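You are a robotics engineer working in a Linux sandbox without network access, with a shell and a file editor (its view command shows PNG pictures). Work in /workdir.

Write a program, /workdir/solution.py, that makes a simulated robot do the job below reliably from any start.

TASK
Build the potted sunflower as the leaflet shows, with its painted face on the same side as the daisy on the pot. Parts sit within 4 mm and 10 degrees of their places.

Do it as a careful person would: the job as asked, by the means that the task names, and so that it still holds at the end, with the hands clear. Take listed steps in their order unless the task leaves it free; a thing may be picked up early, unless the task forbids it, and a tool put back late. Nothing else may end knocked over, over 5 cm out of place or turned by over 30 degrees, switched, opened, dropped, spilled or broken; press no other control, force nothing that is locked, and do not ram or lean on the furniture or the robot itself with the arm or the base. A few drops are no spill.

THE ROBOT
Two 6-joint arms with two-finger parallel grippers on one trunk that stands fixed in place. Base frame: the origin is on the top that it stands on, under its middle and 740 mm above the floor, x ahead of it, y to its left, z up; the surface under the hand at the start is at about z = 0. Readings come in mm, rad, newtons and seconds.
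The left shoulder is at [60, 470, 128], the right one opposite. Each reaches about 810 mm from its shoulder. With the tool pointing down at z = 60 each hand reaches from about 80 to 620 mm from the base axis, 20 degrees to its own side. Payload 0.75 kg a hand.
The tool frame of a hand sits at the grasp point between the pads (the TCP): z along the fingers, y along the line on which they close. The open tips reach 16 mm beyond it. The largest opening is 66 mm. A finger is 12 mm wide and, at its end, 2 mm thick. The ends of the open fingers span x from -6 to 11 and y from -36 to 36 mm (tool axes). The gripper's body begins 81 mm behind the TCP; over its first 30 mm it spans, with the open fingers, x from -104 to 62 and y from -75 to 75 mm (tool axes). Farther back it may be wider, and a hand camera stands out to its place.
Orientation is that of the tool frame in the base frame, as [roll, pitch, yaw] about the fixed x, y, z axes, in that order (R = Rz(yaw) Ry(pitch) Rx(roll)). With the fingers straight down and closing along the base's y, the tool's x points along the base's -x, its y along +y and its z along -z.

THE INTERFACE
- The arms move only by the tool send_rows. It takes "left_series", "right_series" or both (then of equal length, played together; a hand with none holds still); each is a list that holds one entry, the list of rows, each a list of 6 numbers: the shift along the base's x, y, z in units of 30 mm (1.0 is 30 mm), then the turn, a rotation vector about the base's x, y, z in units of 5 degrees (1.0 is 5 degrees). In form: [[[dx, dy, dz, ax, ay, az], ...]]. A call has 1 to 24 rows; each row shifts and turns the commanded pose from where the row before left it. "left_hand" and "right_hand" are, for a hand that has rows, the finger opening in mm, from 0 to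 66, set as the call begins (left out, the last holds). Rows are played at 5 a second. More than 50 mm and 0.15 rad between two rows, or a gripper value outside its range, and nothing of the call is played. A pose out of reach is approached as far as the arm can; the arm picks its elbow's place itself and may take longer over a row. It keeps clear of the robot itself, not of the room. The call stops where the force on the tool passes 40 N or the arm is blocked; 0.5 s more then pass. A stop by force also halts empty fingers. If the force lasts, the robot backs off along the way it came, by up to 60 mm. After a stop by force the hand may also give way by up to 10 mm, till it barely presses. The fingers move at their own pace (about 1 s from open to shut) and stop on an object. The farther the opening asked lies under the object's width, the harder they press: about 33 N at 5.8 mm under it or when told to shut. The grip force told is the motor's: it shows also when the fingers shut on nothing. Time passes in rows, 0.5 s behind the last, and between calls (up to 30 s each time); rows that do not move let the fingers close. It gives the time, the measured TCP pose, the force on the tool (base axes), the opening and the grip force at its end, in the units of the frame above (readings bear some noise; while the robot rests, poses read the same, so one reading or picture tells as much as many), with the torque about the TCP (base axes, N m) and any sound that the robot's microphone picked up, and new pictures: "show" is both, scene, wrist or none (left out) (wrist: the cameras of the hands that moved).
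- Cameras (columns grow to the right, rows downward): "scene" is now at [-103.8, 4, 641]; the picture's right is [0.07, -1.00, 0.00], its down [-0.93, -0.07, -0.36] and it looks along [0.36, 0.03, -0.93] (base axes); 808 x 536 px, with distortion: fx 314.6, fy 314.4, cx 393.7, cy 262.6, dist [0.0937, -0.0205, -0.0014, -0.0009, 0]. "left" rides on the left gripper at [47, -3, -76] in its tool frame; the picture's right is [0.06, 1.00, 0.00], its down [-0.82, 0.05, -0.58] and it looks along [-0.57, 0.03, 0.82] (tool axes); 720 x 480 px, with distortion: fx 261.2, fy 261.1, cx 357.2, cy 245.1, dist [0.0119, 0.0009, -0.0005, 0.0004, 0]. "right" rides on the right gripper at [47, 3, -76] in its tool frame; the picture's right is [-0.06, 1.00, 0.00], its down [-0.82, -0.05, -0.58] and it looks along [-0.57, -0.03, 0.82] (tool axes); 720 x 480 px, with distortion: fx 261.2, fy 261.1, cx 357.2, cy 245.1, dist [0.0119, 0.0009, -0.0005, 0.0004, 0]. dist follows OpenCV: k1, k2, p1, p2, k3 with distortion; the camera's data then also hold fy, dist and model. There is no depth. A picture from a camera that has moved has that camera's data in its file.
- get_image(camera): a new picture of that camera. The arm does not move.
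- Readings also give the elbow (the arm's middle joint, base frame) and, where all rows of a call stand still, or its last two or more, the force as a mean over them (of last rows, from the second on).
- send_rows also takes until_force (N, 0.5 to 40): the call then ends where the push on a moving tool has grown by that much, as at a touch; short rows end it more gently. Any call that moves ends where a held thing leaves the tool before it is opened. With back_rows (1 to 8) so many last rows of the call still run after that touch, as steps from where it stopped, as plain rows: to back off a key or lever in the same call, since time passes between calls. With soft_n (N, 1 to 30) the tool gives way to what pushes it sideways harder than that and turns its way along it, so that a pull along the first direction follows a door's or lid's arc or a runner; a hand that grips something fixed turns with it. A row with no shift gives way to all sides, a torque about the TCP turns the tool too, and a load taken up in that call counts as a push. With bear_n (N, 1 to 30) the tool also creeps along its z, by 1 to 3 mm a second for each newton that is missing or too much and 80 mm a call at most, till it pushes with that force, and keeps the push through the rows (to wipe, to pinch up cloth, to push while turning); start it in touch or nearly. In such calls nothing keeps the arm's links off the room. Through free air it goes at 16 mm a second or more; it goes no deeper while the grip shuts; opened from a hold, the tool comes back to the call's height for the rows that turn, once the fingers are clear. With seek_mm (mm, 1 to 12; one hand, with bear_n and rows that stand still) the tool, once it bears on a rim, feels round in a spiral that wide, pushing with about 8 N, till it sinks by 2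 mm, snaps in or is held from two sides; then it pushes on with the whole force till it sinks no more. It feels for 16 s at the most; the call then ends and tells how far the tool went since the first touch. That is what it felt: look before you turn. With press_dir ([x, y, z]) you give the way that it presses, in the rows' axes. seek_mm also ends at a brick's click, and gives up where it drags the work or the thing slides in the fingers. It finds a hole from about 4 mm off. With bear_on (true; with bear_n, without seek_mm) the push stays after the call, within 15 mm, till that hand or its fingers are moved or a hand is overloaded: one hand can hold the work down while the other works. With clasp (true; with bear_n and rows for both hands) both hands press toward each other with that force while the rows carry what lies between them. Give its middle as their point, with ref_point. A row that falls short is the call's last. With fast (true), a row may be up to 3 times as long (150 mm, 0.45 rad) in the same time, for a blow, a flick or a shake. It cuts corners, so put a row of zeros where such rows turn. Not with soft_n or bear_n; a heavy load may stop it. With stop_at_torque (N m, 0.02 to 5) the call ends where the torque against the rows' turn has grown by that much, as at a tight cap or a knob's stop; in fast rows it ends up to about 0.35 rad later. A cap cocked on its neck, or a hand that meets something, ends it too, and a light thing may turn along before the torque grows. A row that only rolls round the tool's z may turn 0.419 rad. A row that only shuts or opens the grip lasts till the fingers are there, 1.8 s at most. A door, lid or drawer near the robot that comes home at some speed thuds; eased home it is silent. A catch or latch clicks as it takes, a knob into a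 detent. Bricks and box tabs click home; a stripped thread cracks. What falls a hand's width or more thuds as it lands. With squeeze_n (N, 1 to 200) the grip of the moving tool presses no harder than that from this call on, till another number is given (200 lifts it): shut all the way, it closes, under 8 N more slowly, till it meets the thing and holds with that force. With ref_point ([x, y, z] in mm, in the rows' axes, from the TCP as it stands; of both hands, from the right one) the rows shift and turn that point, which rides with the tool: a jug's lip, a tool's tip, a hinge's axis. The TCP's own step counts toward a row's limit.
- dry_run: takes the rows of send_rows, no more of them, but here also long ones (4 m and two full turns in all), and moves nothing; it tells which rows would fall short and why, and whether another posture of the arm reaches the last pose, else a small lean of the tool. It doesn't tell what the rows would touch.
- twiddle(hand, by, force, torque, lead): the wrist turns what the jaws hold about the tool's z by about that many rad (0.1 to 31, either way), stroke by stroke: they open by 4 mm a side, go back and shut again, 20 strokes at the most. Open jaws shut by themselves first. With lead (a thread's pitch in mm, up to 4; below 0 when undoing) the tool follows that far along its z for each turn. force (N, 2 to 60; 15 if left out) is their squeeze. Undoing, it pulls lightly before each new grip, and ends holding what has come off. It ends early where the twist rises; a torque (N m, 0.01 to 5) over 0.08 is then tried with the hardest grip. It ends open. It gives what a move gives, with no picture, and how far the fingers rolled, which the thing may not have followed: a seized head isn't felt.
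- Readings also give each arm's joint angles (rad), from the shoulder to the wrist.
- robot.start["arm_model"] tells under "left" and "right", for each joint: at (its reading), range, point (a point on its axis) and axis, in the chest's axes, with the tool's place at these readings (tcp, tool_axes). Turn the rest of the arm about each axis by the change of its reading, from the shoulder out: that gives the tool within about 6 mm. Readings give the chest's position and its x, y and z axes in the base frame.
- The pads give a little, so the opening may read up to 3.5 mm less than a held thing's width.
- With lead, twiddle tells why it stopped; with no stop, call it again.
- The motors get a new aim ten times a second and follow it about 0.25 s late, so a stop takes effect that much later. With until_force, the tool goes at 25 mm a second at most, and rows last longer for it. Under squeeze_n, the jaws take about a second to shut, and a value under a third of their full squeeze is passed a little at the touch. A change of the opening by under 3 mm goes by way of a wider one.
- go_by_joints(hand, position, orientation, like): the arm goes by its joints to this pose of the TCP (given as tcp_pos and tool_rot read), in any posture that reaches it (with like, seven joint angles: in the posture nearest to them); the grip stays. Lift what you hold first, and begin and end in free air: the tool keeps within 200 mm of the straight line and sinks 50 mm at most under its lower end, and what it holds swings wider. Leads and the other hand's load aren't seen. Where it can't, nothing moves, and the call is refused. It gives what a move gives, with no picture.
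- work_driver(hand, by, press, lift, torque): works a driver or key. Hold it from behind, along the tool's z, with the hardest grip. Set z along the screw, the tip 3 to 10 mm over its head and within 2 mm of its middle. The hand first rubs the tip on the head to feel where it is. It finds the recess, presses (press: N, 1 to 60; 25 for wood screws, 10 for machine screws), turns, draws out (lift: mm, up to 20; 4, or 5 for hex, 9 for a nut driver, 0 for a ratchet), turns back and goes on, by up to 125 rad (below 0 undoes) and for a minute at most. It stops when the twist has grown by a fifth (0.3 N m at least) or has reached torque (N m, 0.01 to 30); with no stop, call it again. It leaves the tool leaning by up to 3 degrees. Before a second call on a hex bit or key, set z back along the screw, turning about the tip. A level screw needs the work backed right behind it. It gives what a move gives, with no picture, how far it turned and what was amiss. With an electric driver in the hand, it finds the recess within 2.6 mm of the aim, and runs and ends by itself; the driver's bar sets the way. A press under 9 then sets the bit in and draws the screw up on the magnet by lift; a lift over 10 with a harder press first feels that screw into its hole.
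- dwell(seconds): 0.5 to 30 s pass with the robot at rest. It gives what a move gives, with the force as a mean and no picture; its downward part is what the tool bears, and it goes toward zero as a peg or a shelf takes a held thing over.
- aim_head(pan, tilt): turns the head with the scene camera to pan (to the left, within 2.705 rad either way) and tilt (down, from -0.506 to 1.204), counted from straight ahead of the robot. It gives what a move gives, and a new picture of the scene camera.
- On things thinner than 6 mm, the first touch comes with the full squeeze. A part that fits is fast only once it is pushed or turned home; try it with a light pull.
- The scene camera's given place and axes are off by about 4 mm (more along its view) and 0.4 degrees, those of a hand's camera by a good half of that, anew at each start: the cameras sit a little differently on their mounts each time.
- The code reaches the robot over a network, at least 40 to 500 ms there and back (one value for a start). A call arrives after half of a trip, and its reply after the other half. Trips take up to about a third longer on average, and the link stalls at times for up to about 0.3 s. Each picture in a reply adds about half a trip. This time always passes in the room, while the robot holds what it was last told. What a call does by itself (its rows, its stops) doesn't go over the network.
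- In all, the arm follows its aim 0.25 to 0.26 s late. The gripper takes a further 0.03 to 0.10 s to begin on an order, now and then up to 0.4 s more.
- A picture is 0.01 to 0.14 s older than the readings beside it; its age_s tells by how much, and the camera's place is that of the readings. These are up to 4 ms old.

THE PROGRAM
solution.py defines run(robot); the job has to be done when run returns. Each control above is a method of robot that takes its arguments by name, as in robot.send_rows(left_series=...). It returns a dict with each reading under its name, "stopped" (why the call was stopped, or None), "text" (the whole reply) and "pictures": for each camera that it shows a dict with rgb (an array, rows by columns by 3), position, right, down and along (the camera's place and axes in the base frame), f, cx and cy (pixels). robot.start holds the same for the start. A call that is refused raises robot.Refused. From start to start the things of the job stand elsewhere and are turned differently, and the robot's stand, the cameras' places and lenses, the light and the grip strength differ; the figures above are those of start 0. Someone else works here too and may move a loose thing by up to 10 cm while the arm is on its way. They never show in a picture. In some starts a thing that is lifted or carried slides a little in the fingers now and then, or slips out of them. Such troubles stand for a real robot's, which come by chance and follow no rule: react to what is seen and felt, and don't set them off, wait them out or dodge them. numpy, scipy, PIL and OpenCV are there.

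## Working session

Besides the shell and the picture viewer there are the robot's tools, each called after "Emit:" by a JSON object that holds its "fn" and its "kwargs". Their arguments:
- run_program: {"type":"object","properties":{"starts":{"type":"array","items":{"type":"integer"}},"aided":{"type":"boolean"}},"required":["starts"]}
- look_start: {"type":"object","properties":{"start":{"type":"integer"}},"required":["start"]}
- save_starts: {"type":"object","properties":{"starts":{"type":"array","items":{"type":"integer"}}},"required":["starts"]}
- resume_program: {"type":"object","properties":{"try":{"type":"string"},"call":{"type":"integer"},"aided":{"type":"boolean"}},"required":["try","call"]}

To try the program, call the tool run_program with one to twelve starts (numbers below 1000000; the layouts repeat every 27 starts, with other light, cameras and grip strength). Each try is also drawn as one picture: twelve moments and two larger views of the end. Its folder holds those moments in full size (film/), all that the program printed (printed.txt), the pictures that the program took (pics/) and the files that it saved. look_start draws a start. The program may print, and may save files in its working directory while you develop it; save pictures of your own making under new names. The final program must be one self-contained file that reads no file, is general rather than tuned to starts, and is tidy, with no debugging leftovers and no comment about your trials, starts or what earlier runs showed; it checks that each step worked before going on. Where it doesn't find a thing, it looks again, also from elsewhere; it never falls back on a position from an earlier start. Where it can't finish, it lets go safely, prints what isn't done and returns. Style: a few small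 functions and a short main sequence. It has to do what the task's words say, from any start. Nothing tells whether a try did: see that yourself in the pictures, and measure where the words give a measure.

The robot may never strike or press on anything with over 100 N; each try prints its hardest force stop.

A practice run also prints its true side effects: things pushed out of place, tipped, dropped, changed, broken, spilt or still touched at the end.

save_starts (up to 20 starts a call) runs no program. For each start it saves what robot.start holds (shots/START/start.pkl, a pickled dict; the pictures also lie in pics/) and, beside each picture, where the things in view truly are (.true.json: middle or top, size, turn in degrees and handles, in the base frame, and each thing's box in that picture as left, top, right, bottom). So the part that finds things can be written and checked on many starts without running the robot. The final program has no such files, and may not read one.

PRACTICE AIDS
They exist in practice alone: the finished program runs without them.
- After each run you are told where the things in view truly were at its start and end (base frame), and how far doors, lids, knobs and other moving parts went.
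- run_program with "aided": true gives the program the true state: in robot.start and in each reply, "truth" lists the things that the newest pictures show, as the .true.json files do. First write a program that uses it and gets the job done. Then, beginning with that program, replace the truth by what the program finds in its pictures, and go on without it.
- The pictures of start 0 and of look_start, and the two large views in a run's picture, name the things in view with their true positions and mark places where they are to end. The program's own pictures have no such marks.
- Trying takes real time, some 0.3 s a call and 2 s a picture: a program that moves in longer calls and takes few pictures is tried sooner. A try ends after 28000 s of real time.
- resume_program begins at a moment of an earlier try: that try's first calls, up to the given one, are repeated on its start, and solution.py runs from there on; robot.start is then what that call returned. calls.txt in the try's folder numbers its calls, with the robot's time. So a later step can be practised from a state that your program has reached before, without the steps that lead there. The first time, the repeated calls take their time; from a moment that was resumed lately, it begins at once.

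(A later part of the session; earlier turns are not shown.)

Emit:
{"fn": "resume_program", "kwargs": {"try": "runs/029_start69", "call": 153, "aided": true}}

```text
start 69: the program ran to its end; ended at 361 s after 1 calls; force stops 0; side effects: none; picture: runs/031_start69/film.png
truly, at the start (base frame, mm): daisy pot middle [152.0, 24.0, 36.0], turned 168.0 degrees; square stem middle [194.0, -111.0, 86.0], turned -93.0 degrees; leaf pair middle [208.0, -304.0, 16.0], turned 4.0 degrees; disc clip middle [93.0, -214.0, 30.0], turned -166.0 degrees; sunflower disc middle [209.0, 224.0, 70.0], turned -82.0 degrees; sunflower leaflet middle [385.0, 96.0, 133.0], turned -90.0 degrees; sunflower disc holder middle [211.0, 225.0, 16.0], turned -82.0 degrees; flower parts board middle [141.0, -163.0, 20.0], turned -93.0 degrees
truly, at the end (base frame, mm): daisy pot middle [152.0, 24.0, 36.0], turned 168.0 degrees; square stem middle [229.0, -210.0, 18.0], turned 37.0 degrees; leaf pair middle [208.0, -304.0, 16.0], turned 4.0 degrees; disc clip middle [91.0, -217.0, 30.0], turned -167.0 degrees; sunflower disc middle [209.0, 224.0, 70.0], turned -82.0 degrees; flower parts board middle [140.0, -166.0, 20.0], turned -93.0 degrees; sunflower disc holder middle [211.0, 225.0, 16.0], turned -82.0 degrees; sunflower leaflet middle [385.0, 96.0, 133.0], turned -90.0 degrees
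ch, [], ["leaflet"])
    ~~~~~~^^^^^^^^^^^^^^^^^^^^^^^^
  File "solution.py", line 1377, in g
    try: r=f(*a,**k)
           ~^^^^^^^^
  File "solution.py", line 867, in survey
    for shot in wide_views(bench, from_head):
                ~~~~~~~~~~^^^^^^^^^^^^^^^^^^
  File "solution.py", line 854, in wide_views
    yield bench.overview()
          ~~~~~~~~~~~~~~^^
  File "solution.py", line 623, in overview
    shot = self.shot("scene")
  File "solution.py", line 614, in shot
    return Shot(self.reading["pictures"][camera], self.reading, self.arms, arm, self.casts[camera])
                                                                                ~~~~~~~~~~^^^^^^^^
KeyError: 'scene'

t 360.6 calls 1 cpu 1
```

```bash
cd /workdir && cat tmp/t40.py; python3 tmp/t40.py runs/02[4-7]_* 2>&1 | cut -c1-200; grep -h "VARIANT lean" runs/027_*/log.txt | cut -c1-80
```

```text
import pickle,sys,re,numpy as np
for d in sys.argv[1:]:
    R=pickle.load(open(d+'/log.pkl','rb')); L=open(d+'/log.txt').read()
    ends=[int(c) for c in re.findall(r"\[(\d+) \d+s\] let_go \['disc'\]",L)]
    print(d); T={}; last=None
    for i,r in enumerate(R):
        for t in r.get('truth') or []: T[t['name']]=t
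        e=[c for c in ends if c-7<=i<=c+22]
        if not e: continue
        P,D,C=T['daisy pot'],T['sunflower disc'],T['disc clip']; a=np.radians(-P['yaw']); Rm=np.array([[np.cos(a),-np.sin(a)],[np.sin(a),np.cos(a)]])
        s=f"d{np.round(Rm@np.subtract(D['centre'],P['centre'])[:2],1)} z{D['centre'][2]:.0f} t{D['tilt']} c{np.round(Rm@np.subtract(C['centre'],P['centre'])[:2],1)} t{C['tilt']}"
        if s!=last or i==e[0]-7: print('  ' if i>e[0]-7 else ' *',i-e[0],f"{r['t']:.0f}s w{r['left_grip_width']}",s)
        last=s
runs/024_start39
 * -7 736s w0.0 d[ 1.4 -0.3] z254 t91 c[-0.8 -0.6] t1
   -5 738s w0.0 d[ 1.9 -1.1] z254 t91 c[0. 0.] t2
   -4 740s w4.1 d[-1.1 -1.9] z254 t92 c[ 0.6 -0.8] t0
   -3 742s w28.0 d[-0.8 -4.2] z254 t94 c[-0.3 -1.4] t0
runs/024_start46
 * -7 705s w0.0 d[-0.5  1.3] z254 t90 c[0.8 1.8] t1
   -6 706s w0.0 d[0. 0.] z254 t90 c[0.4 0.9] t0
   -5 708s w3.9 d[-1.8 -1.4] z254 t91 c[0. 0.] t0
   -4 710s w27.9 d[-1.8 -1.4] z254 t92 c[0. 0.] t0
runs/024_start48
 * -7 674s w0.0 d[0. 0.] z255 t90 c[0. 0.] t0
   -6 674s w0.0 d[1.  0.2] z254 t90 c[1.  0.2] t0
   -5 675s w0.0 d[1.  0.2] z254 t90 c[-1.  -0.2] t0
   -4 677s w3.8 d[-1.2  0.7] z254 t89 c[0. 0.] t0
   -3 679s w28.1 d[-1.4  1.7] z254 t88 c[0. 0.] t0
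runs/024_start49
 * -7 703s w0.0 d[ 1.  -0.2] z254 t90 c[ 1.  -0.2] t0
   -6 704s w0.0 d[ 0.8 -1.2] z254 t90 c[ 0.8 -1.2] t1
   -5 705s w0.0 d[ 1.  -0.2] z254 t90 c[0. 0.] t0
   -4 706s w3.9 d[ 0.8 -1.2] z254 t92 c[0. 0.] t0
   -3 708s w28.1 d[ 0.6 -2.2] z254 t92 c[0. 0.] t0
runs/024_start50
 * -7 710s w0.2 d[1.4 0.4] z254 t90 c[0.5 0.9] t0
   -6 710s w0.2 d[0.5 0.9] z254 t90 c[0.5 0.9] t0
   -5 711s w0.2 d[ 0.9 -0.5] z254 t90 c[0. 0.] t0
   -4 713s w4.0 d[1.4 0.4] z254 t90 c[0.5 0.9] t0
   -3 715s w28.2 d[1.9 3.5] z254 t87 c[0.5 0.9] t0
runs/024_start52
 * -7 799s w0.0 d[ 0.1 -1. ] z254 t90 c[ 0.1 -1. ] t0
   -6 800s w0.0 d[-0.9 -1.1] z254 t90 c[-0.9 -1.1] t0
   -5 801s w0.0 d[ 0.1 -1. ] z254 t90 c[ 0.1 -1. ] t0
   -4 803s w4.1 d[-1.  -0.1] z254 t89 c[ 0.1 -1. ] t0
   -3 805s w27.7 d[-1.3  2.9] z254 t86 c[0. 0.] t0
 * -7 958s w0.0 d[ 0.1 -1. ] z256 t90 c[ 0.1 -1. ] t0
   -6 958s w0.0 d[-0.9 -1.1] z254 t90 c[-0.9 -1.1] t0
   -5 959s w0.0 d[-0.8 -2.1] z254 t90 c[ 0.1 -1. ] t0
   -4 961s w4.2 d[-0.8 -2.1] z254 t91 c[ 0.1 -1. ] t0
runs/025_start1020
 * -7 1015s w27.8 d[ 0.7 -2.9] z254 t92 c[0. 0.] t0
   -5 1018s w0.0 d[ 1.2 -0.7] z254 t90 c[ 0.2 -1. ] t0
   -4 1020s w4.3 d[ 1.2 -0.7] z254 t91 c[0. 0.] t0
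runs/025_start35
 * -7 1115s w28.3 d[-0. -1.] z254 t92 c[0. 1.] t0
   -6 1118s w0.0 d[0. 0.] z254 t90 c[0. 0.] t0
   -5 1119s w4.2 d[0. 0.] z254 t90 c[0. 1.] t0
runs/025_start38
 * -7 1375s w28.4 d[ 0.1 -2.2] z254 t91 c[-0.4 -0.9] t0
   -5 1379s w0.0 d[0. 0.] z254 t90 c[0. 0.] t0
runs/025_start51
 * -7 1152s w28.2 d[-0. -4.] z254 t94 c[ 1. -1.] t0
   -6 1154s w0.0 d[0. 0.] z254 t90 c[ 1. -0.] t0
   -5 1156s w4.2 d[-1.  0.] z254 t90 c[ 1. -0.] t0
runs/025_start53
 * -7 1413s w28.1 d[ 1.7 -2.7] z254 t92 c[ 0.2 -1. ] t0
   -5 1417s w0.2 d[ 1.2 -0.7] z254 t90 c[0. 0.] t0
   -4 1419s w4.4 d[ 1.2 -0.7] z254 t90 c[ 0.2 -1. ] t0
runs/026_start27
 * -7 1027s w28.3 d[0. 0.] z254 t90 c[ 0.4 -0.9] t0
   -5 1031s w0.1 d[0. 0.] z254 t90 c[0. 0.] t0
   -4 1033s w4.2 d[0. 0.] z254 t90 c[ 0.4 -0.9] t0
runs/026_start28
 * -7 1037s w27.6 d[ 1.9 -1.2] z254 t90 c[ 0.9 -1.1] t0
   -6 1039s w0.4 d[ 1.7 -2.2] z254 t90 c[ 0.7 -2.1] t0
   -5 1040s w4.2 d[ 1.9 -1.2] z254 t90 c[ 1.  -0.1] t0
   -4 1043s w27.4 d[ 1.9 -1.2] z254 t90 c[ 0.9 -1.1] t0
runs/026_start29
 * -7 1074s w28.1 d[-0.  -3.2] z254 t93 c[ 0.9 -0.3] t0
   -5 1077s w0.0 d[0. 0.] z254 t90 c[ 0.9 -0.3] t0
   -4 1079s w4.0 d[0. 0.] z254 t89 c[ 0.9 -0.3] t0
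   -3 1081s w28.0 d[0.  3.2] z254 t87 c[ 0.9 -0.3] t0
 * -7 1265s w27.9 d[0.7 1.9] z254 t88 c[ 0.9 -0.3] t0
   -6 1267s w0.1 d[ 0.6 -1.3] z254 t90 c[ 0.6 -1.3] t0
   -5 1270s w4.0 d[ 0.9 -0.3] z254 t90 c[ 0.9 -0.3] t0
   -4 1272s w28.2 d[ 0.6 -1.3] z254 t90 c[ 0.9 -0.3] t0
runs/026_start30
 * -7 1004s w28.2 d[2.2 0.6] z254 t90 c[ 1.  -0.2] t0
   -6 1006s w0.1 d[2.2 0.6] z254 t90 c[0.2 1. ] t0
   -5 1008s w4.3 d[ 1.8 -1.4] z254 t91 c[ 1.  -0.2] t0
   -4 1010s w27.9 d[ 2.4 -3.5] z254 t94 c[ 1.  -0.2] t0
 * -7 1165s w28.2 d[0.6 2.9] z254 t87 c[ 1.  -0.2] t0
   -5 1168s w0.2 d[1.2 0.8] z254 t90 c[0.2 1. ] t0
   -4 1170s w4.4 d[ 0.8 -1.2] z254 t92 c[0. 0.] t0
   -3 1172s w28.1 d[ 1.4 -3.3] z254 t94 c[ 1.  -0.2] t0
 * -7 1310s w28.3 d[1.2 0.8] z254 t90 c[0. 0.] t0
   -6 1312s w0.2 d[ 1.  -0.2] z254 t90 c[0. 0.] t0
runs/026_start31
 * -7 1000s w28.2 d[0. 2.] z254 t88 c[1. 0.] t0
   -5 1003s w0.0 d[0. 0.] z254 t91 c[1. 0.] t0
   -4 1005s w4.1 d[ 0. -2.] z254 t92 c[1. 0.] t0
   -3 1007s w28.4 d[ 0. -3.] z254 t94 c[1. 0.] t0
 * -7 1143s w28.1 d[0. 0.] z254 t90 c[1. 0.] t0
   -5 1146s w0.1 d[ 0. -1.] z254 t90 c[1. 0.] t0
   -4 1148s w4.2 d[0. 1.] z254 t89 c[1. 0.] t0
   -3 1150s w28.4 d[0. 3.] z254 t87 c[1. 0.] t0
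runs/026_start32
 * -7 1016s w28.1 d[-0.4  0.9] z254 t89 c[0. 0.] t0
   -5 1020s w0.0 d[0. 0.] z254 t90 c[0. 0.] t0
   -4 1022s w4.3 d[0. 0.] z254 t90 c[ 0.4 -0.9] t0
runs/027_start33
 * -7 829s w0.1 d[-0.6 -0.8] z260 t90 c[0. 0.] t0
   -6 830s w0.1 d[-0.6 -0.8] z257 t90 c[0. 0.] t0
   -5 832s w0.1 d[-0.6 -0.8] z256 t90 c[0. 0.] t0
   -4 833s w0.1 d[0. 0.] z254 t90 c[0. 0.] t0
   -3 834s w0.1 d[-0.8  0.6] z254 t90 c[0. 0.] t0
   -2 835s w0.1 d[0. 0.] z254 t90 c[-0.6 -0.8] t0
   -1 837s w4.0 d[ 0.8 -0.6] z254 t91 c[0. 0.] t0
   0 840s w27.9 d[ 1.1 -3.4] z254 t93 c[0. 0.] t0
   7 851s w0.1 d[ 0.8 -0.6] z254 t90 c[0. 0.] t0
   8 853s w4.0 d[ 1.6 -1.2] z254 t90 c[0. 0.] t0
   12 862s w3.8 d[ 0.8 -0.6] z254 t90 c[0. 0.] t0
   15 869s w0.1 d[ 1. -2.] z254 t90 c[ 0.3 -2.8] t1
   16 871s w4.2 d[ 0.8 -0.6] z254 t90 c[0. 0.] t0
   17 874s w27.9 d[ 1.6 -1.2] z254 t90 c[0. 0.] t0
   15 884s w3.8 d[1.4 0.2] z254 t90 c[0. 0.] t0
   16 887s w28.1 d[1.2 1.6] z254 t88 c[0. 0.] t0
   22 896s w0.1 d[ 0.8 -0.6] z254 t90 c[0. 0.] t0
   19 898s w4.3 d[1.4 0.2] z254 t90 c[0. 0.] t0
   20 900s w27.9 d[ 1.1 -3.4] z254 t92 c[0. 0.] t0
   15 912s w0.0 d[1.4 0.2] z254 t90 c[0. 0.] t0
   16 914s w3.9 d[ 0.8 -0.6] z254 t91 c[0. 0.] t0
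   17 916s w27.9 d[ 1.1 -3.4] z254 t94 c[0. 0.] t0
 * -7 1058s w0.0 d[-0.3  2.8] z258 t90 c[0.4 2.2] t1
   -6 1059s w0.0 d[-0.3  2.8] z257 t90 c[0.4 2.2] t1
   -5 1060s w0.0 d[-0.3  2.8] z254 t90 c[0.4 2.2] t1
   -3 1063s w0.0 d[-1.  2.] z254 t90 c[-0.2  1.4] t1
   -2 1064s w0.0 d[-1.  2.] z254 t89 c[-0.2  1.4] t1
   -1 1066s w4.3 d[0.4 2.2] z254 t88 c[0. 0.] t0
   7 1078s w0.1 d[0.4 2.2] z254 t90 c[-0.2  1.4] t1
   8 1080s w4.1 d[0.4 2.2] z254 t89 c[0.6 0.8] t0
runs/027_start34
 * -7 734s w0.0 d[1.9 0.7] z259 t90 c[0. 0.] t0
   -6 735s w0.0 d[0.9 0.4] z256 t90 c[0. 0.] t0
   -4 737s w0.0 d[0.9 0.4] z254 t90 c[0. 0.] t0
   -2 739s w0.0 d[ 1.3 -0.6] z254 t90 c[0. 0.] t1
   -1 740s w3.9 d[-1.3  0.6] z254 t89 c[0. 0.] t0
   8 753s w0.0 d[-0.9 -0.4] z254 t90 c[ 0.4 -0.9] t0
   9 754s w4.0 d[-1.3  0.6] z254 t89 c[0. 0.] t0
   15 764s w0.0 d[-1.3  0.6] z254 t90 c[0. 0.] t0
   16 766s w4.0 d[-0.7  1.9] z254 t89 c[0. 0.] t0
   17 769s w28.0 d[-0.8 -3.5] z254 t93 c[0. 0.] t0
   21 776s w0.0 d[-1.3  0.6] z254 t89 c[0. 0.] t0
   13 780s w28.3 d[-1.1  2.8] z254 t87 c[0. 0.] t0
   15 785s w0.1 d[-0.9 -0.4] z254 t90 c[0. 0.] t0
   16 787s w4.1 d[-0.7  1.9] z254 t88 c[0. 0.] t0
   17 789s w28.2 d[-0.7  1.9] z254 t87 c[0. 0.] t0
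   20 796s w0.2 d[-1.3  0.6] z254 t90 c[0. 0.] t0
   21 798s w4.3 d[-1.5 -1.7] z254 t91 c[0. 0.] t0
runs/027_start36
 * -7 725s w0.0 d[0. 0.] z259 t90 c[0. 0.] t0
   -6 726s w0.0 d[0. 0.] z257 t90 c[0. 0.] t0
   -5 727s w0.0 d[1.  0.2] z256 t90 c[0. 0.] t0
   -4 728s w0.0 d[1.  0.2] z254 t90 c[0. 0.] t0
   -3 728s w0.0 d[0. 0.] z254 t90 c[0. 0.] t0
   -1 731s w4.1 d[-0.8 -1.2] z254 t91 c[0. 0.] t0
   0 733s w28.2 d[-0.6 -2.2] z254 t92 c[0. 0.] t0
   7 742s w0.0 d[-1.  -0.2] z254 t90 c[0. 0.] t0
   17 757s w4.0 d[-0.4  2. ] z254 t89 c[0. 0.] t0
   18 759s w28.1 d[-0.4  2. ] z254 t88 c[0.8 1.2] t0
   14 767s w0.1 d[-1.  -0.2] z254 t90 c[0. 0.] t0
   15 769s w4.1 d[1.8 1.4] z254 t89 c[0. 0.] t0
   16 771s w28.1 d[1.2 4.3] z254 t86 c[0.8 1.2] t0
   18 776s w0.1 d[1.  0.2] z254 t90 c[0. 0.] t0
   19 777s w4.3 d[1.8 1.4] z254 t89 c[0. 0.] t0
   20 779s w27.9 d[1.6 2.3] z254 t88 c[1.  0.2] t0
   17 787s w0.0 d[1.  0.2] z254 t90 c[0.8 1.2] t0
   18 789s w4.2 d[1.6 2.3] z254 t88 c[0. 0.] t0
   19 791s w27.9 d[1.4 3.3] z254 t88 c[0.8 1.2] t0
   21 795s w0.0 d[0.8 1.2] z254 t90 c[0.8 1.2] t0
   22 797s w4.1 d[1.8 1.4] z254 t88 c[0. 0.] t0
   16 799s w28.0 d[1.4 3.3] z254 t87 c[1.  0.2] t0
   19 804s w0.0 d[1.  0.2] z254 t90 c[0. 0.] t0
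   20 806s w4.1 d[ 1.2 -0.8] z254 t91 c[0. 0.] t0
   21 808s w28.0 d[ 1.2 -0.8] z254 t91 c[1.  0.2] t0
runs/027_start37
runs/027_start41
 * -7 1190s w0.2 d[-1.3  0.5] z259 t90 c[-1.3  0.5] t0
   -6 1191s w0.2 d[-1.3  0.5] z258 t90 c[-1.3  0.5] t0
   -5 1192s w0.2 d[-1.3  0.5] z256 t90 c[-1.3  0.5] t0
   -4 1193s w0.2 d[-1.3  0.5] z254 t90 c[-1.3  0.5] t0
   -3 1194s w0.2 d[-0.4  0.9] z254 t90 c[0.9 0.4] t0
   -2 1195s w0.2 d[-0.9 -0.4] z254 t90 c[0. 0.] t0
   -1 1198s w4.6 d[-2.2  0.1] z254 t90 c[-1.3  0.5] t0
   2 1206s w0.3 d[-1.8 -0.8] z254 t90 c[-0.9 -0.4] t0
   3 1208s w4.1 d[-1.8  1.4] z254 t89 c[-1.3  0.5] t0
   4 1210s w28.2 d[-1.7  3.6] z254 t87 c[-1.3  0.5] t0
   12 1222s w0.0 d[-1.3  0.5] z254 t89 c[-1.3  0.5] t0
   13 1224s w4.3 d[-1.8  1.4] z254 t89 c[-1.3  0.5] t0
   22 1238s w0.3 d[-2.2  0.1] z254 t89 c[-0.9 -0.4] t0
   19 1240s w4.3 d[-1.8  1.4] z254 t88 c[-1.3  0.5] t0
   20 1243s w28.2 d[-1.7  3.6] z254 t87 c[-1.3  0.5] t0
   14 1250s w0.1 d[-1.8 -0.8] z254 t89 c[-0.5 -1.3] t1
   15 1252s w4.5 d[-1.8  1.4] z254 t88 c[-1.3  0.5] t0
   16 1255s w28.5 d[-1.7  3.6] z254 t87 c[-1.3  0.5] t0
   20 1262s w0.3 d[-1.8 -0.8] z254 t89 c[-0.9 -0.4] t0
   21 1264s w4.2 d[-1.8  1.4] z254 t89 c[-1.3  0.5] t0
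   22 1266s w28.3 d[-1.7  3.6] z254 t87 c[-1.3  0.5] t0
   16 1273s w0.1 d[-1.3  0.5] z254 t90 c[-0.4  0.9] t0
   17 1275s w4.4 d[-2.2  0.1] z254 t90 c[-0.9 -0.4] t0
runs/027_start44
 * -7 824s w66.0 d[1.1 0.9] z260 t90 c[1.1 0.9] t0
   -6 825s w66.0 d[1.1 0.9] z259 t90 c[0.1 1. ] t0
   -5 826s w66.0 d[1.1 0.9] z256 t90 c[0.1 1. ] t0
   -3 827s w66.0 d[1.1 0.9] z254 t90 c[0.1 1. ] t0
   -2 828s w66.0 d[0. 0.] z254 t90 c[-1.   0.1] t0
   -1 830s w66.0 d[-0.1 -1. ] z254 t91 c[ 1.  -0.1] t0
   5 840s w66.0 d[-0.1 -1. ] z254 t90 c[ 0.9 -1.1] t1
   6 841s w66.0 d[-0.1 -1. ] z254 t90 c[ 1.  -0.1] t0
   16 854s w66.0 d[0.1 1. ] z254 t90 c[1.1 0.9] t0
   17 856s w66.0 d[-0.1 -1. ] z254 t91 c[ 1.  -0.1] t0
   18 858s w66.0 d[-0.3 -3. ] z254 t93 c[ 1.  -0.1] t0
   17 864s w66.0 d[-1.1 -0.9] z255 t90 c[ 1.  -0.1] t0
   18 866s w66.0 d[1.1 0.9] z254 t89 c[ 1.  -0.1] t0
   19 868s w66.0 d[1.3 3.9] z254 t86 c[ 1.  -0.1] t0
   21 873s w66.0 d[ 1.  -0.1] z254 t90 c[ 1.  -0.1] t0
   22 875s w66.0 d[ 1.9 -1.2] z254 t91 c[ 1.  -0.1] t0
   12 877s w66.0 d[ 1.9 -1.2] z254 t92 c[ 1.  -0.1] t0
[377 841s] VARIANT lean 3.0 truth 1.1 -3.4 254 3
[386 857s] VARIANT lean 0.1 truth 1.6 -1.2 254 0
[390 866s] VARIANT lean 0.4 truth 0.8 -0.6 254 0
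[394 875s] VARIANT lean 0.2 truth 1.6 -1.2 254 0
[402 888s] VARIANT lean 2.2 truth 1.2 1.6 254 -2
[410 902s] VARIANT lean 2.3 truth 1.1 -3.4 254 2
[419 918s] VARIANT lean 1.3 truth 1.1 -3.4 254 4
[502 1069s] VARIANT lean 2.0 truth 0.4 2.2 254 -2
[511 1084s] VARIANT lean 1.0 truth 0.4 2.2 254 -1
[385 744s] VARIANT lean 0.7 truth -1.3 0.6 254 -1
[395 758s] VARIANT lean 0.9 truth -1.3 0.6 254 -1
[402 770s] VARIANT lean 3.7 truth -0.8 -3.5 254 3
[408 780s] VARIANT lean 2.4 truth -1.1 2.8 254 -3
[412 790s] VARIANT lean 2.3 truth -0.7 1.9 254 -3
[417 801s] VARIANT lean 1.2 truth -1.5 -1.7 254 1
[408 734s] VARIANT lean 0.7 truth -0.6 -2.2 254 2
[417 747s] VARIANT lean 0.7 truth -1.0 -0.2 254 0
[426 760s] VARIANT lean 1.8 truth -0.4 2.0 254 -2
[433 772s] VARIANT lean 3.8 truth 1.2 4.3 254 -4
[437 780s] VARIANT lean 2.3 truth 1.6 2.3 254 -2
[445 792s] VARIANT lean 2.5 truth 1.4 3.3 254 -2
[449 800s] VARIANT lean 3.5 truth 1.4 3.3 254 -3
[454 809s] VARIANT lean 0.1 truth 1.2 -0.8 254 1
[589 1201s] VARIANT lean 0.6 truth -2.2 0.1 254 0
[593 1211s] VARIANT lean 2.9 truth -1.7 3.6 254 -3
[603 1228s] VARIANT lean 0.7 truth -1.8 1.4 254 -1
[613 1244s] VARIANT lean 3.1 truth -1.7 3.6 254 -3
[619 1256s] VARIANT lean 2.7 truth -1.7 3.6 254 -3
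[625 1267s] VARIANT lean 2.9 truth -1.7 3.6 254 -3
[631 1278s] VARIANT lean 1.0 truth -2.2 0.1 254 0
[437 833s] VARIANT lean 1.0 truth -0.1 -1.0 254 1
[444 844s] VARIANT lean 3.4 truth -0.1 -1.0 254 0
[455 858s] VARIANT lean 3.4 truth -0.3 -3.0 254 3
[463 869s] VARIANT lean 3.5 truth 1.3 3.9 254 -4
[467 878s] VARIANT lean 1.7 truth 1.9 -1.2 254 2
```

```bash
cd /workdir && wc -l src/*.py dev/*.py && cat tools/build.sh && ls runs | tail -20
```

```text
   99 src/a_geo.py
   51 src/b_shapes.py
  283 src/c_see.py
  138 src/d_arm.py
  221 src/e_plan.py
  209 src/f_find.py
  343 src/g_build.py
   31 dev/base.py
   24 dev/drop.py
   30 dev/e1.py
   31 dev/e2.py
   28 dev/e3.py
   16 dev/e4.py
   23 dev/e5.py
   17 dev/e6.py
   83 dev/harness.py
   27 dev/kin.py
   10 dev/lean.py
   14 dev/rep.py
 1678 total
#!/bin/bash
cd /workdir; cat src/*.py > solution.py; for f in "$@"; do echo >> solution.py; cat $f >> solution.py; done; python -m py_compile solution.py && wc -l solution.py
027_start33
027_start34
027_start36
027_start37
027_start41
027_start44
028_start54
028_start55
028_start56
028_start57
028_start58
028_start60
029_start61
029_start62
029_start63
029_start64
029_start66
029_start69
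030_start63
031_start69
```

```bash
cd /workdir && cat src/a_geo.py src/b_shapes.py
```

```text
"""Builds the potted sunflower: stem into the pot, leaves and clip onto the stem, disc into the clip.

The hands lie some degrees off their readings, so each arm first calibrates itself on the pot. Every
pose then comes from fitting the outlines of simple solids to the pictures. Lengths are in mm.
"""
import collections
import itertools
import math
import operator

import cv2
import numpy as np
from numpy.linalg import inv, norm
from scipy.ndimage import gaussian_filter1d
from scipy.spatial import ConvexHull, cKDTree
from scipy.spatial.distance import cdist
from scipy.spatial.transform import Rotation

# ---------------------------------------------------------------- poses and solids

X, Y, Z = np.eye(3)
REST = np.zeros(3)
first = operator.itemgetter(0)


def pose(turn=REST, shift=REST):
    """A 4 x 4 pose from a rotation vector in degrees and a shift."""
    matrix = np.eye(4)
    matrix[:3, :3] = cv2.Rodrigues(np.radians(np.asarray(turn, float)))[0]
    matrix[:3, 3] = shift
    return matrix


def framed(axes, origin):
    return pose(Rotation.from_matrix(np.transpose(axes)).as_rotvec(degrees=True), origin)


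def turn_of(matrix):
    return np.degrees(cv2.Rodrigues(matrix[:3, :3])[0][:, 0])


def gap(goal, now):
    """The turn (degrees) and the shift that lead from one pose to another, in base axes."""
    return np.r_[turn_of(goal @ inv(now)), goal[:3, 3] - now[:3, 3]]


def moved(matrix, points):
    return np.asarray(points) @ matrix[:3, :3].T + matrix[:3, 3]


def lifted(matrix, height):
    return pose(shift=height * Z) @ matrix


def tilt_of(matrix):
    return np.degrees(np.arccos(np.clip(matrix[2, 2], -1, 1)))


def yaw_of(matrix):
    return np.degrees(np.arctan2(matrix[1, 0] - matrix[0, 1], matrix[0, 0] + matrix[1, 1]))


def block(xs, ys, zs, bevel=0.0):
    """The corners of a box whose edges are cut back by the bevel."""
    corners = np.array(list(itertools.product(xs, ys, zs)), float)
    inward = bevel * np.sign(corners.mean(0) - corners)
    return np.unique(np.vstack([corners + inward * (1 - axis) for axis in np.eye(3)]), axis=0)


def lathe(*rings, sides=40):
    """The corners of a round solid given as (radius, height) pairs."""
    angles = np.arange(sides) * 2 * np.pi / sides
    return np.vstack([np.c_[r * np.cos(angles), r * np.sin(angles), np.full(sides, z)] for r, z in rings])


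def skin(shape, spacing):
    """Points spread over a shape's surface."""
    points = []
    for _, _, corners in shape:
        for a, b, c in corners[ConvexHull(corners, qhull_options="QJ").simplices]:
            parts = int(max(norm(a - b), norm(a - c), norm(b - c)) / spacing) + 1
            u, v = np.tril_indices(parts + 1)
            points.append(a + (np.outer(u - v, b - a) + np.outer(v, c - a)) / parts)
    points = np.vstack([corners for _, _, corners in shape] + points)
    return points[np.unique(np.round(points / spacing) @ [1, 1e3, 1e6], return_index=True)[1]]


def best_of(options, enough):
    """The option whose first entry is highest, or None; it looks no further once one is enough."""
    seen = []
    for option in options:
        seen.append(option)
        if option[0] >= enough:
            break
    return max(seen, key=first, default=None)


class Trouble(Exception):
    """A step did not work."""


# ---------------------------------------------------------------- the things' shapes
# A shape lists convex solids as (layer, tint, corners). In a picture a higher layer hides a lower one;
# a solid without a tint is only an obstacle. Every part stands on its origin with the leaves' plane
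# along x and the daisy's side toward -y; the disc has its origin in its middle.

def blade(side):
    widths = {0: 2, 0.05: 5.1, 0.13: 9.2, 0.25: 12.8, 0.4: 14.3, 0.55: 14, 0.7: 10.6, 0.85: 6.6, 1: 1.3}
    return np.array([[side * (11 + 54.9 * along - 0.39 * skin), edge * width, 5.9 + 24.2 * along + 0.92 * skin]
                     for along, width in widths.items() for edge in (-1, 1) for skin in (-1.25, 1.25)])


def drawing(points):
    return moved(pose(61 * X, (0, -96.5, 3)), np.c_[np.array(points)[:, :2], np.zeros(len(points))])


def square(half, *heights):
    return block((-half, half), (-half, half), heights)


POT = [(2, "clay", lathe((51.6, 58.6), (53.1, 74.6), (51.8, 76.1), sides=48)),
       (2, "clay", lathe((37.9, 0), (38.9, 1.5), (48.3, 58))), (3, "dark", square(5.45, 71.6))]
STEM = [(4, "green", square(4.95, 0, 150)), (4, "green", lathe((11, 60), (11, 62), sides=24))]
LEAVES = [(4, "green", lathe((10.7, 0), (11.9, 1.2), (11.9, 17.7), (10.7, 18.9), sides=24)),
          (4, "green", blade(1)), (4, "green", blade(-1)), (5, "dark", square(5.37, 18.9))]
CLIP = [(4, "green", block((-19.7, 19.7), (-7.7, 7.7), (19, 41), bevel=1.4)),
        (4, "green", lathe((11.7, 0), (12.9, 1.2), (12.9, 18.5), (11.7, 19.7), sides=24))]
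DISC = [(6, "any", moved(pose(90 * X), lathe((60, -0.6), (60, 0.6), sides=60)))]
BOARD = [(0, None, square(24, 9, 39)), (0, None, block((-145, 45), (-155, 45), (0, 9)))]
HOLDER = [(0, None, block((-65, 65), (-35, 35), (0, 32)))]
LEAFLET = [(1, "dark", drawing([(side * x - 151, y) for side in (-1, 1) for x, y in ((18, 151), (31, 157), (46, 224), (22, 236))])),
           (1, "dark", drawing(lathe((52.7, 0), sides=20) + (125.5, 66.9, 0))),
           (0, None, np.vstack([block((-210, 210), (-97, 97), [0]), block((-210, 210), [48], [265])]))]
SHOULDERS = [(0, None, lathe((120, 0), (118, 60), (110, 90), (78, 170)) + (60, y, 0)) for y in (-470, 470)]
MAST = [(0, None, lathe((48, 0), (36, 140))), (0, None, np.vstack([lathe((24, 90)), lathe((24, 570)) - 162 * X]))]

FINGER = np.vstack([block((-0.95, 8.94), (-0.2, 1.7), [15.5]), block((-27.1, 26), [7.15], [-54.2]),
                    block((-27.1, 22.4), [32.5], [-54.2])])
KNUCKLE = block((-27, 33), (6, 30), (-75, -55))
HAND = [(9, None, corners) for corners in (
    block((-28, 30), (-75, 75), (-115, -78)), block((-108, -28), (-28, 28), (-135, -80)),
    block((30, 62), (-14, 14), (-100, -62)), lathe((42, -115), (48, -235), sides=12))]
PAD = np.array([3.5, 0, 8])       # the middle of the grip in the tool frame
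TIP = np.array([4, 0, 12])        # where the fingertips push
CAMERA = np.array([47, 0, -76])


def fingers(opening):
    return [(layer, tint, (corners + Y * opening / 2) * [1, side, 1])
            for side in (-1, 1) for layer, tint, corners in ((8, "dark", FINGER), (9, None, KNUCKLE))]
```

```bash
cd /workdir && cat src/c_see.py
```

```text
# ---------------------------------------------------------------- seeing

class Guess:
    """Six unknown numbers, expected to lie within their spread of zero."""

    def __init__(self, spread):
        self.spread, self.value = np.array(spread, float), np.zeros(6)

    def pose(self):
        return pose(self.value[:3], self.value[3:])


def loose(degrees, millimetres):
    return Guess([degrees] * 3 + [millimetres] * 3)


class Thing:
    """A shape with a pose in the base frame or, while an arm holds it, in that arm's tool frame."""

    def __init__(self, shape, frame, arm=None):
        self.shape, self.frame, self.arm, self.guess, self.cloud = shape, frame, arm, loose(0.01, 0.01), None
        self.middle, self.tries = shape[0][2].mean(0), 0

    def local(self):
        """The pose with the guess, which turns a held thing about the pads and any other about its middle."""
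        if self.arm:
            return pose(shift=PAD) @ self.guess.pose() @ pose(shift=-PAD) @ self.frame
        return self.frame @ pose(shift=self.middle) @ self.guess.pose() @ pose(shift=-self.middle)

    def pose(self, reading=None):
        return self.arm.tool(reading) @ self.local() if self.arm else self.local()

    def centre(self):
        return moved(self.pose(), self.middle)

    def doubt(self, guess):
        """Takes the pose found so far as the start of a new guess."""
        self.frame, self.guess = self.local(), guess
        return guess

    def points(self):
        if self.cloud is None:
            self.cloud = skin(self.shape, 7 if np.ptp(self.shape[-1][2]) > 300 else 4)
        return self.cloud


def cast_of(picture):
    """A camera's colour cast, from a picture that is mostly grey."""
    rgb = picture["rgb"].astype(np.float32)
    plain = rgb[(rgb.min(2) > 30) & (rgb.max(2) < 245)]
    return np.median(plain / plain[:, 1:2], axis=0)


class Shot:
    """One picture with the readings that go with it."""

    def __init__(self, picture, reading, arms, arm=None, cast=1):
        self.lens, self.reading, self.arm = picture, reading, arm
        self.told = framed([picture["right"], picture["down"], picture["along"]], picture["position"])
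        self.slack = loose(0.1, 0.4)
        self.hands = [Thing(fingers(each.read("grip_width", reading)) + HAND * (each is not arm), pose(), each) for each in arms]
        self.rgb = np.float32(picture["rgb"] / cast)
        smooth = cv2.GaussianBlur(self.rgb, (0, 0), 0.8)
        red, green, blue = cv2.split(smooth)
        self.tints = {
            "green": np.clip(((green - np.maximum(red, blue)) / (green + 25) - 0.05) / 0.15, 0, 1),
            "clay": np.clip(((red - green) / (red + 25) - 0.13) / 0.12, 0, 1),
            "yellow": np.clip(((2 * green - red - blue) / (green + 25) - 0.12) / 0.15, 0, 1) * (red > green),
            "dark": -np.log((red + green + blue) / 3 + 15) / 0.8,
            "any": np.log(smooth + 15) / 0.8,
        }

    def camera(self):
        if not self.arm:
            return self.told @ self.slack.pose()
        return self.arm.amend(self.reading) @ self.told @ self.arm.mount.pose() @ self.slack.pose()

    def relative(self, thing):
        """A thing's pose in the camera's frame; what rides on the same hand is spared the slack."""
        seen = inv(self.camera()) @ thing.pose(self.reading)
        return self.slack.pose() @ seen if self.arm and thing.arm is self.arm else seen

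    def project(self, points):
        """Pixels of points in the camera's frame."""
        flat = points[..., :2] / np.maximum(points[..., 2:], 2)
        x, y = flat[..., :1], flat[..., 1:]
        k1, k2, p1, p2, _ = self.lens["dist"]
        r2 = np.minimum(x * x + y * y, 3)
        bent = flat * (1 + k1 * r2 + k2 * r2 * r2 + 2 * (p2 * x + p1 * y) * (r2 < 3)) + r2 * [p2, p1]
        return bent * [self.lens["f"], self.lens["fy"]] + [self.lens["cx"], self.lens["cy"]]

    def pixels(self, points):
        return self.project(moved(inv(self.camera()), points))

    def ground(self, pixels, height):
        """Where the rays through these pixels cross a level plane."""
        lens = np.array([[self.lens["f"], 0, self.lens["cx"]], [0, self.lens["fy"], self.lens["cy"]], [0, 0, 1]])
        flat = cv2.undistortPoints(np.array(pixels, float).reshape(-1, 1, 2), lens, np.array(self.lens["dist"], float))
        camera = self.camera()
        rays = np.c_[flat[:, 0], np.ones(len(flat))] @ camera[:3, :3].T
        return camera[:3, 3] + rays * (height - camera[2, 3]) / np.minimum(rays[:, 2:], -1e-3)


def sample(image, pixels, how=cv2.INTER_LINEAR):
    return cv2.remap(image, pixels.astype(np.float32), None, how, borderMode=cv2.BORDER_REPLICATE)


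def contrast(inside, outside):
    """How much a tint falls off, or how much a full colour changes."""
    return inside - outside if inside.ndim == 2 else norm(inside - outside, axis=2)


def rim(corners):
    """Those corners of a solid (camera's frame) that make its outline, in their order."""
    corners = corners[corners[:, 2] > 3]
    if len(corners) < 3:
        return corners[:0]
    return corners[cv2.convexHull(np.float32(300 * corners[:, :2] / corners[:, 2:]), returnPoints=False)[:, 0]]


def layers(shot, things):
    """A picture of which layer is uppermost at each pixel."""
    image = np.zeros(shot.rgb.shape[:2], np.uint8)
    solids = [(layer, moved(seen, corners)) for thing in dict.fromkeys([*things, *shot.hands]) for seen in [shot.relative(thing)]
              for layer, _, corners in thing.shape]
    for layer, corners in sorted(solids, key=lambda solid: solid[0]):
        ring = rim(corners)
        if layer and len(ring):
            cv2.fillConvexPoly(image, np.int32(shot.project(ring) * 8), layer, shift=3)
    image[:2] = image[-2:] = image[:, :2] = image[:, -2:] = 255
    return image


def outline(shot, thing, mask, spacing=2.5):
    """Yields for each solid its tint and the points, pixels and outward normals of its visible outline."""
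    seen, camera = shot.relative(thing), shot.camera()
    in_stand = not thing.arm and (thing.shape is STEM or thing.shape is DISC)
    hidden_below = thing.centre()[2] - 38 if in_stand else -np.inf
    for layer, tint, corners in thing.shape:
        ring = rim(moved(seen, corners))
        if not tint or len(ring) < 3:
            continue
        ring = np.vstack([ring, ring[:1]])
        steps = np.diff(shot.project(ring), axis=0)
        lengths = norm(steps, axis=1) + 1e-9
        ends = np.cumsum(lengths)
        along = np.arange(spacing / 2, ends[-1], max(spacing, ends[-1] / 250))
        if len(along) < 3:
            continue
        side = np.searchsorted(ends, along)
        back = ((ends[side] - along) / lengths[side])[:, None]
        points = back * ring[side] + (1 - back) * ring[side + 1]
        pixels, normals = shot.project(points), steps[side, ::-1] * [1, -1] / lengths[side, None]
        near = sample(mask, pixels[:, None] + normals[:, None] * [[-1], [1.8], [3]], cv2.INTER_NEAREST)
        free = (near[:, 0] <= layer) & (near[:, 1:] < layer).all(1) & (moved(camera, points)[:, 2] > hidden_below)
        if free.any():
            yield tint, points[free], pixels[free], normals[free]


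def find_edges(shot, tint, pixels, normals, reach):
    """How far along each normal the tint ends, and whether such an edge is there at all."""
    if tint == "any" and reach > 3:      # from afar the petals' edge would pass for the disc's dark rim
        tint = "dark"
    steps = np.arange(-reach - 1.5, reach + 2)
    profile = sample(shot.tints[tint], pixels[:, None] + normals[:, None] * steps[:, None])
    drops = contrast(profile[:, :-3], profile[:, 3:])
    places = steps[:-3] + 1.5
    best = np.argmax(np.minimum(drops, 1.2) * np.exp(-0.5 * (places / reach) ** 2), axis=1)
    offsets, fine = places[best], np.arange(-2, 2.1, 0.5)
    for _ in range(2):
        colours = sample(shot.rgb, pixels[:, None] + normals[:, None] * (offsets[:, None] + fine)[..., None])
        change = ((colours[:, 2:] - colours[:, :-2]) ** 2).sum(2) ** 2 + 1e-6
        offsets = offsets + change @ fine[1:-1] / change.sum(1)
    return offsets, drops[np.arange(len(best)), best] > 0.3


def measure(shot, thing, mask, reach):
    """The outline's misfit in pixels, its slope by a small motion in the camera's frame, and what was found."""
    found = [(points, normals, *find_edges(shot, tint, pixels, normals, reach))
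             for tint, points, pixels, normals in outline(shot, thing, mask)]
    if not found:
        return np.zeros(0), np.zeros((0, 6)), np.zeros(0, bool)
    points, normals, offsets, there = map(np.concatenate, zip(*found))
    slope = np.c_[normals, -(normals * points[:, :2]).sum(1) / points[:, 2]] * shot.lens["f"] / points[:, 2:]
    return offsets, np.c_[np.cross(points, slope), slope], there


def leverage(shot, thing, guesses):
    """How the thing moves in the camera's frame with each unknown number."""
    before, result = inv(shot.relative(thing)), np.zeros((6, 6 * len(guesses)))
    used = [shot.slack, thing.guess] + [g for arm in (shot.arm, thing.arm) if arm for g in (arm.offsets, arm.mount)]
    for index, guess in enumerate(guesses):
        for axis in range(6 * (guess in used)):
            guess.value[axis] += 1e-4
            step = shot.relative(thing) @ before
            guess.value[axis] -= 1e-4
            result[:, 6 * index + axis] = np.r_[step[2, 1], step[0, 2], step[1, 0], step[:3, 3]] / 1e-4
    return result


def fit(sights, guesses, others=(), reaches=(6, 4, 3, 2, 2)):
    """Adjusts the guesses till each (shot, thing) pair's outline lies on the edges in the picture.

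    Returns for each pair how many outline points are in view and how many of them lie on an edge.
    """
    shots = list(dict.fromkeys(shot for shot, _ in sights))
    things = list(dict.fromkeys([thing for _, thing in sights] + list(others)))
    guesses = list(guesses) + [shot.slack for shot in shots]
    spread = np.concatenate([guess.spread for guess in guesses] + [np.full(len(sights), 0.3)])
    for reach in reaches:
        masks = {shot: layers(shot, things) for shot in shots}
        rows, misfits, counts = [], [], []
        for (shot, thing), swell in zip(sights, np.eye(len(sights))):
            offsets, slopes, there = measure(shot, thing, masks[shot], reach)
            rows.append(np.c_[slopes[there] @ leverage(shot, thing, guesses), np.tile(swell, (there.sum(), 1))])
            misfits.append(offsets[there])
            counts.append((len(offsets), np.sum(there & (abs(offsets) < 1.2))))
        rows, misfits = np.vstack(rows), np.concatenate(misfits)
        values = np.concatenate([guess.value for guess in guesses] + [np.zeros(len(sights))])
        step = np.zeros(len(values))
        for scale in np.geomspace(reach, max(0.5, reach / 8), 5):
            weighted = rows.T / (1 + ((misfits - rows @ step) / scale) ** 2) ** 2 / max(0.6, scale / 2) ** 2
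            step = np.linalg.solve(weighted @ rows + np.diag(spread ** -2.0), weighted @ misfits - values / spread ** 2)
        for guess, change in zip(guesses, step[:6 * len(guesses)].reshape(-1, 6)):
            guess.value += change
    return np.array(counts)


def slide(shot, thing, mask, reach, stride=2.0):
    """Slides the outline over the picture; returns the best match (0 to 1) and its shift in pixels."""
    grid = np.arange(-(reach // stride), reach // stride + 1) * stride
    shifts = np.stack(np.meshgrid(grid, grid), -1).reshape(-1, 2)
    score, count = np.zeros(len(shifts)), 0
    for tint, _, pixels, normals in outline(shot, thing, mask, spacing=1.5 * stride):
        inside, outside = (sample(shot.tints[tint], (pixels + side * stride * normals)[:, None] + shifts) for side in (-0.8, 1.1))
        score += np.clip(contrast(inside, outside), -0.3, 1).sum(0)
        count += len(pixels)
    best = np.argmax(score - 1e-3 * norm(shifts, axis=1))
    return score[best] / max(count, 10), shifts[best]


def aim(shot, thing, reach, stride=2.0):
    """Turns the camera's slack so that the thing's outline comes to lie where it matches best."""
    score, shift = slide(shot, thing, layers(shot, [thing]), reach, stride)
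    centre = moved(shot.relative(thing), thing.middle)
    before = centre / centre[2]
    after = before + np.r_[shift / shot.lens["f"], 0]
    shot.slack.value[:3] += np.degrees(np.cross(after / norm(after), before / norm(before)))
    return score


def candidates(shot, shape, tint, rests, known):
    """The poses of a shape that explain the patches of its tint, with their scores, the best first."""
    taken = cv2.dilate(layers(shot, [thing for thing in known if thing.shape is not LEAFLET]), np.ones((3, 3))) > 0
    patches = cv2.morphologyEx(np.uint8((shot.tints[tint] > 0.5) & ~taken), cv2.MORPH_CLOSE, np.ones((5, 5)))
    _, _, boxes, middles = cv2.connectedComponentsWithStats(patches)
    found = []
    for rest, yaws in rests:
        if any(score > 0.8 for score, _ in found):
            break
        thing = Thing(shape, rest)
        level = thing.centre()[2]
        for (_, _, width, height, area), middle in zip(boxes[1:], middles[1:]):
            spot = shot.ground(middle, level)[0]
            scale = shot.lens["f"] / norm(spot - shot.camera()[:3, 3])
            if area < 150 * scale ** 2 or not on_bench(spot, known):
                continue
            stride, tried = max(2, 3 * scale), []
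            for yaw in yaws:
                thing.frame = pose(yaw * Z) @ rest
                thing.frame[:3, 3] += spot - thing.centre()
                score, shift = slide(shot, thing, layers(shot, [thing]), max(width, height) / 3 + 2 * stride, stride)
                tried.append((score, pose(shift=shot.ground(middle + shift, level)[0] - spot) @ thing.frame))
            found.append(max(tried, key=first))
    return sorted(found, key=first, reverse=True)


def on_bench(spot, known):
    """Whether a spot lies between the arms and not behind the leaflet."""
    hidden = any(abs(x) < 215 and y > -92 for thing in known if thing.shape is LEAFLET for x, y, _ in [moved(inv(thing.pose()), spot)])
    return -100 < spot[0] < 600 and abs(spot[1]) < 520 and not hidden
```

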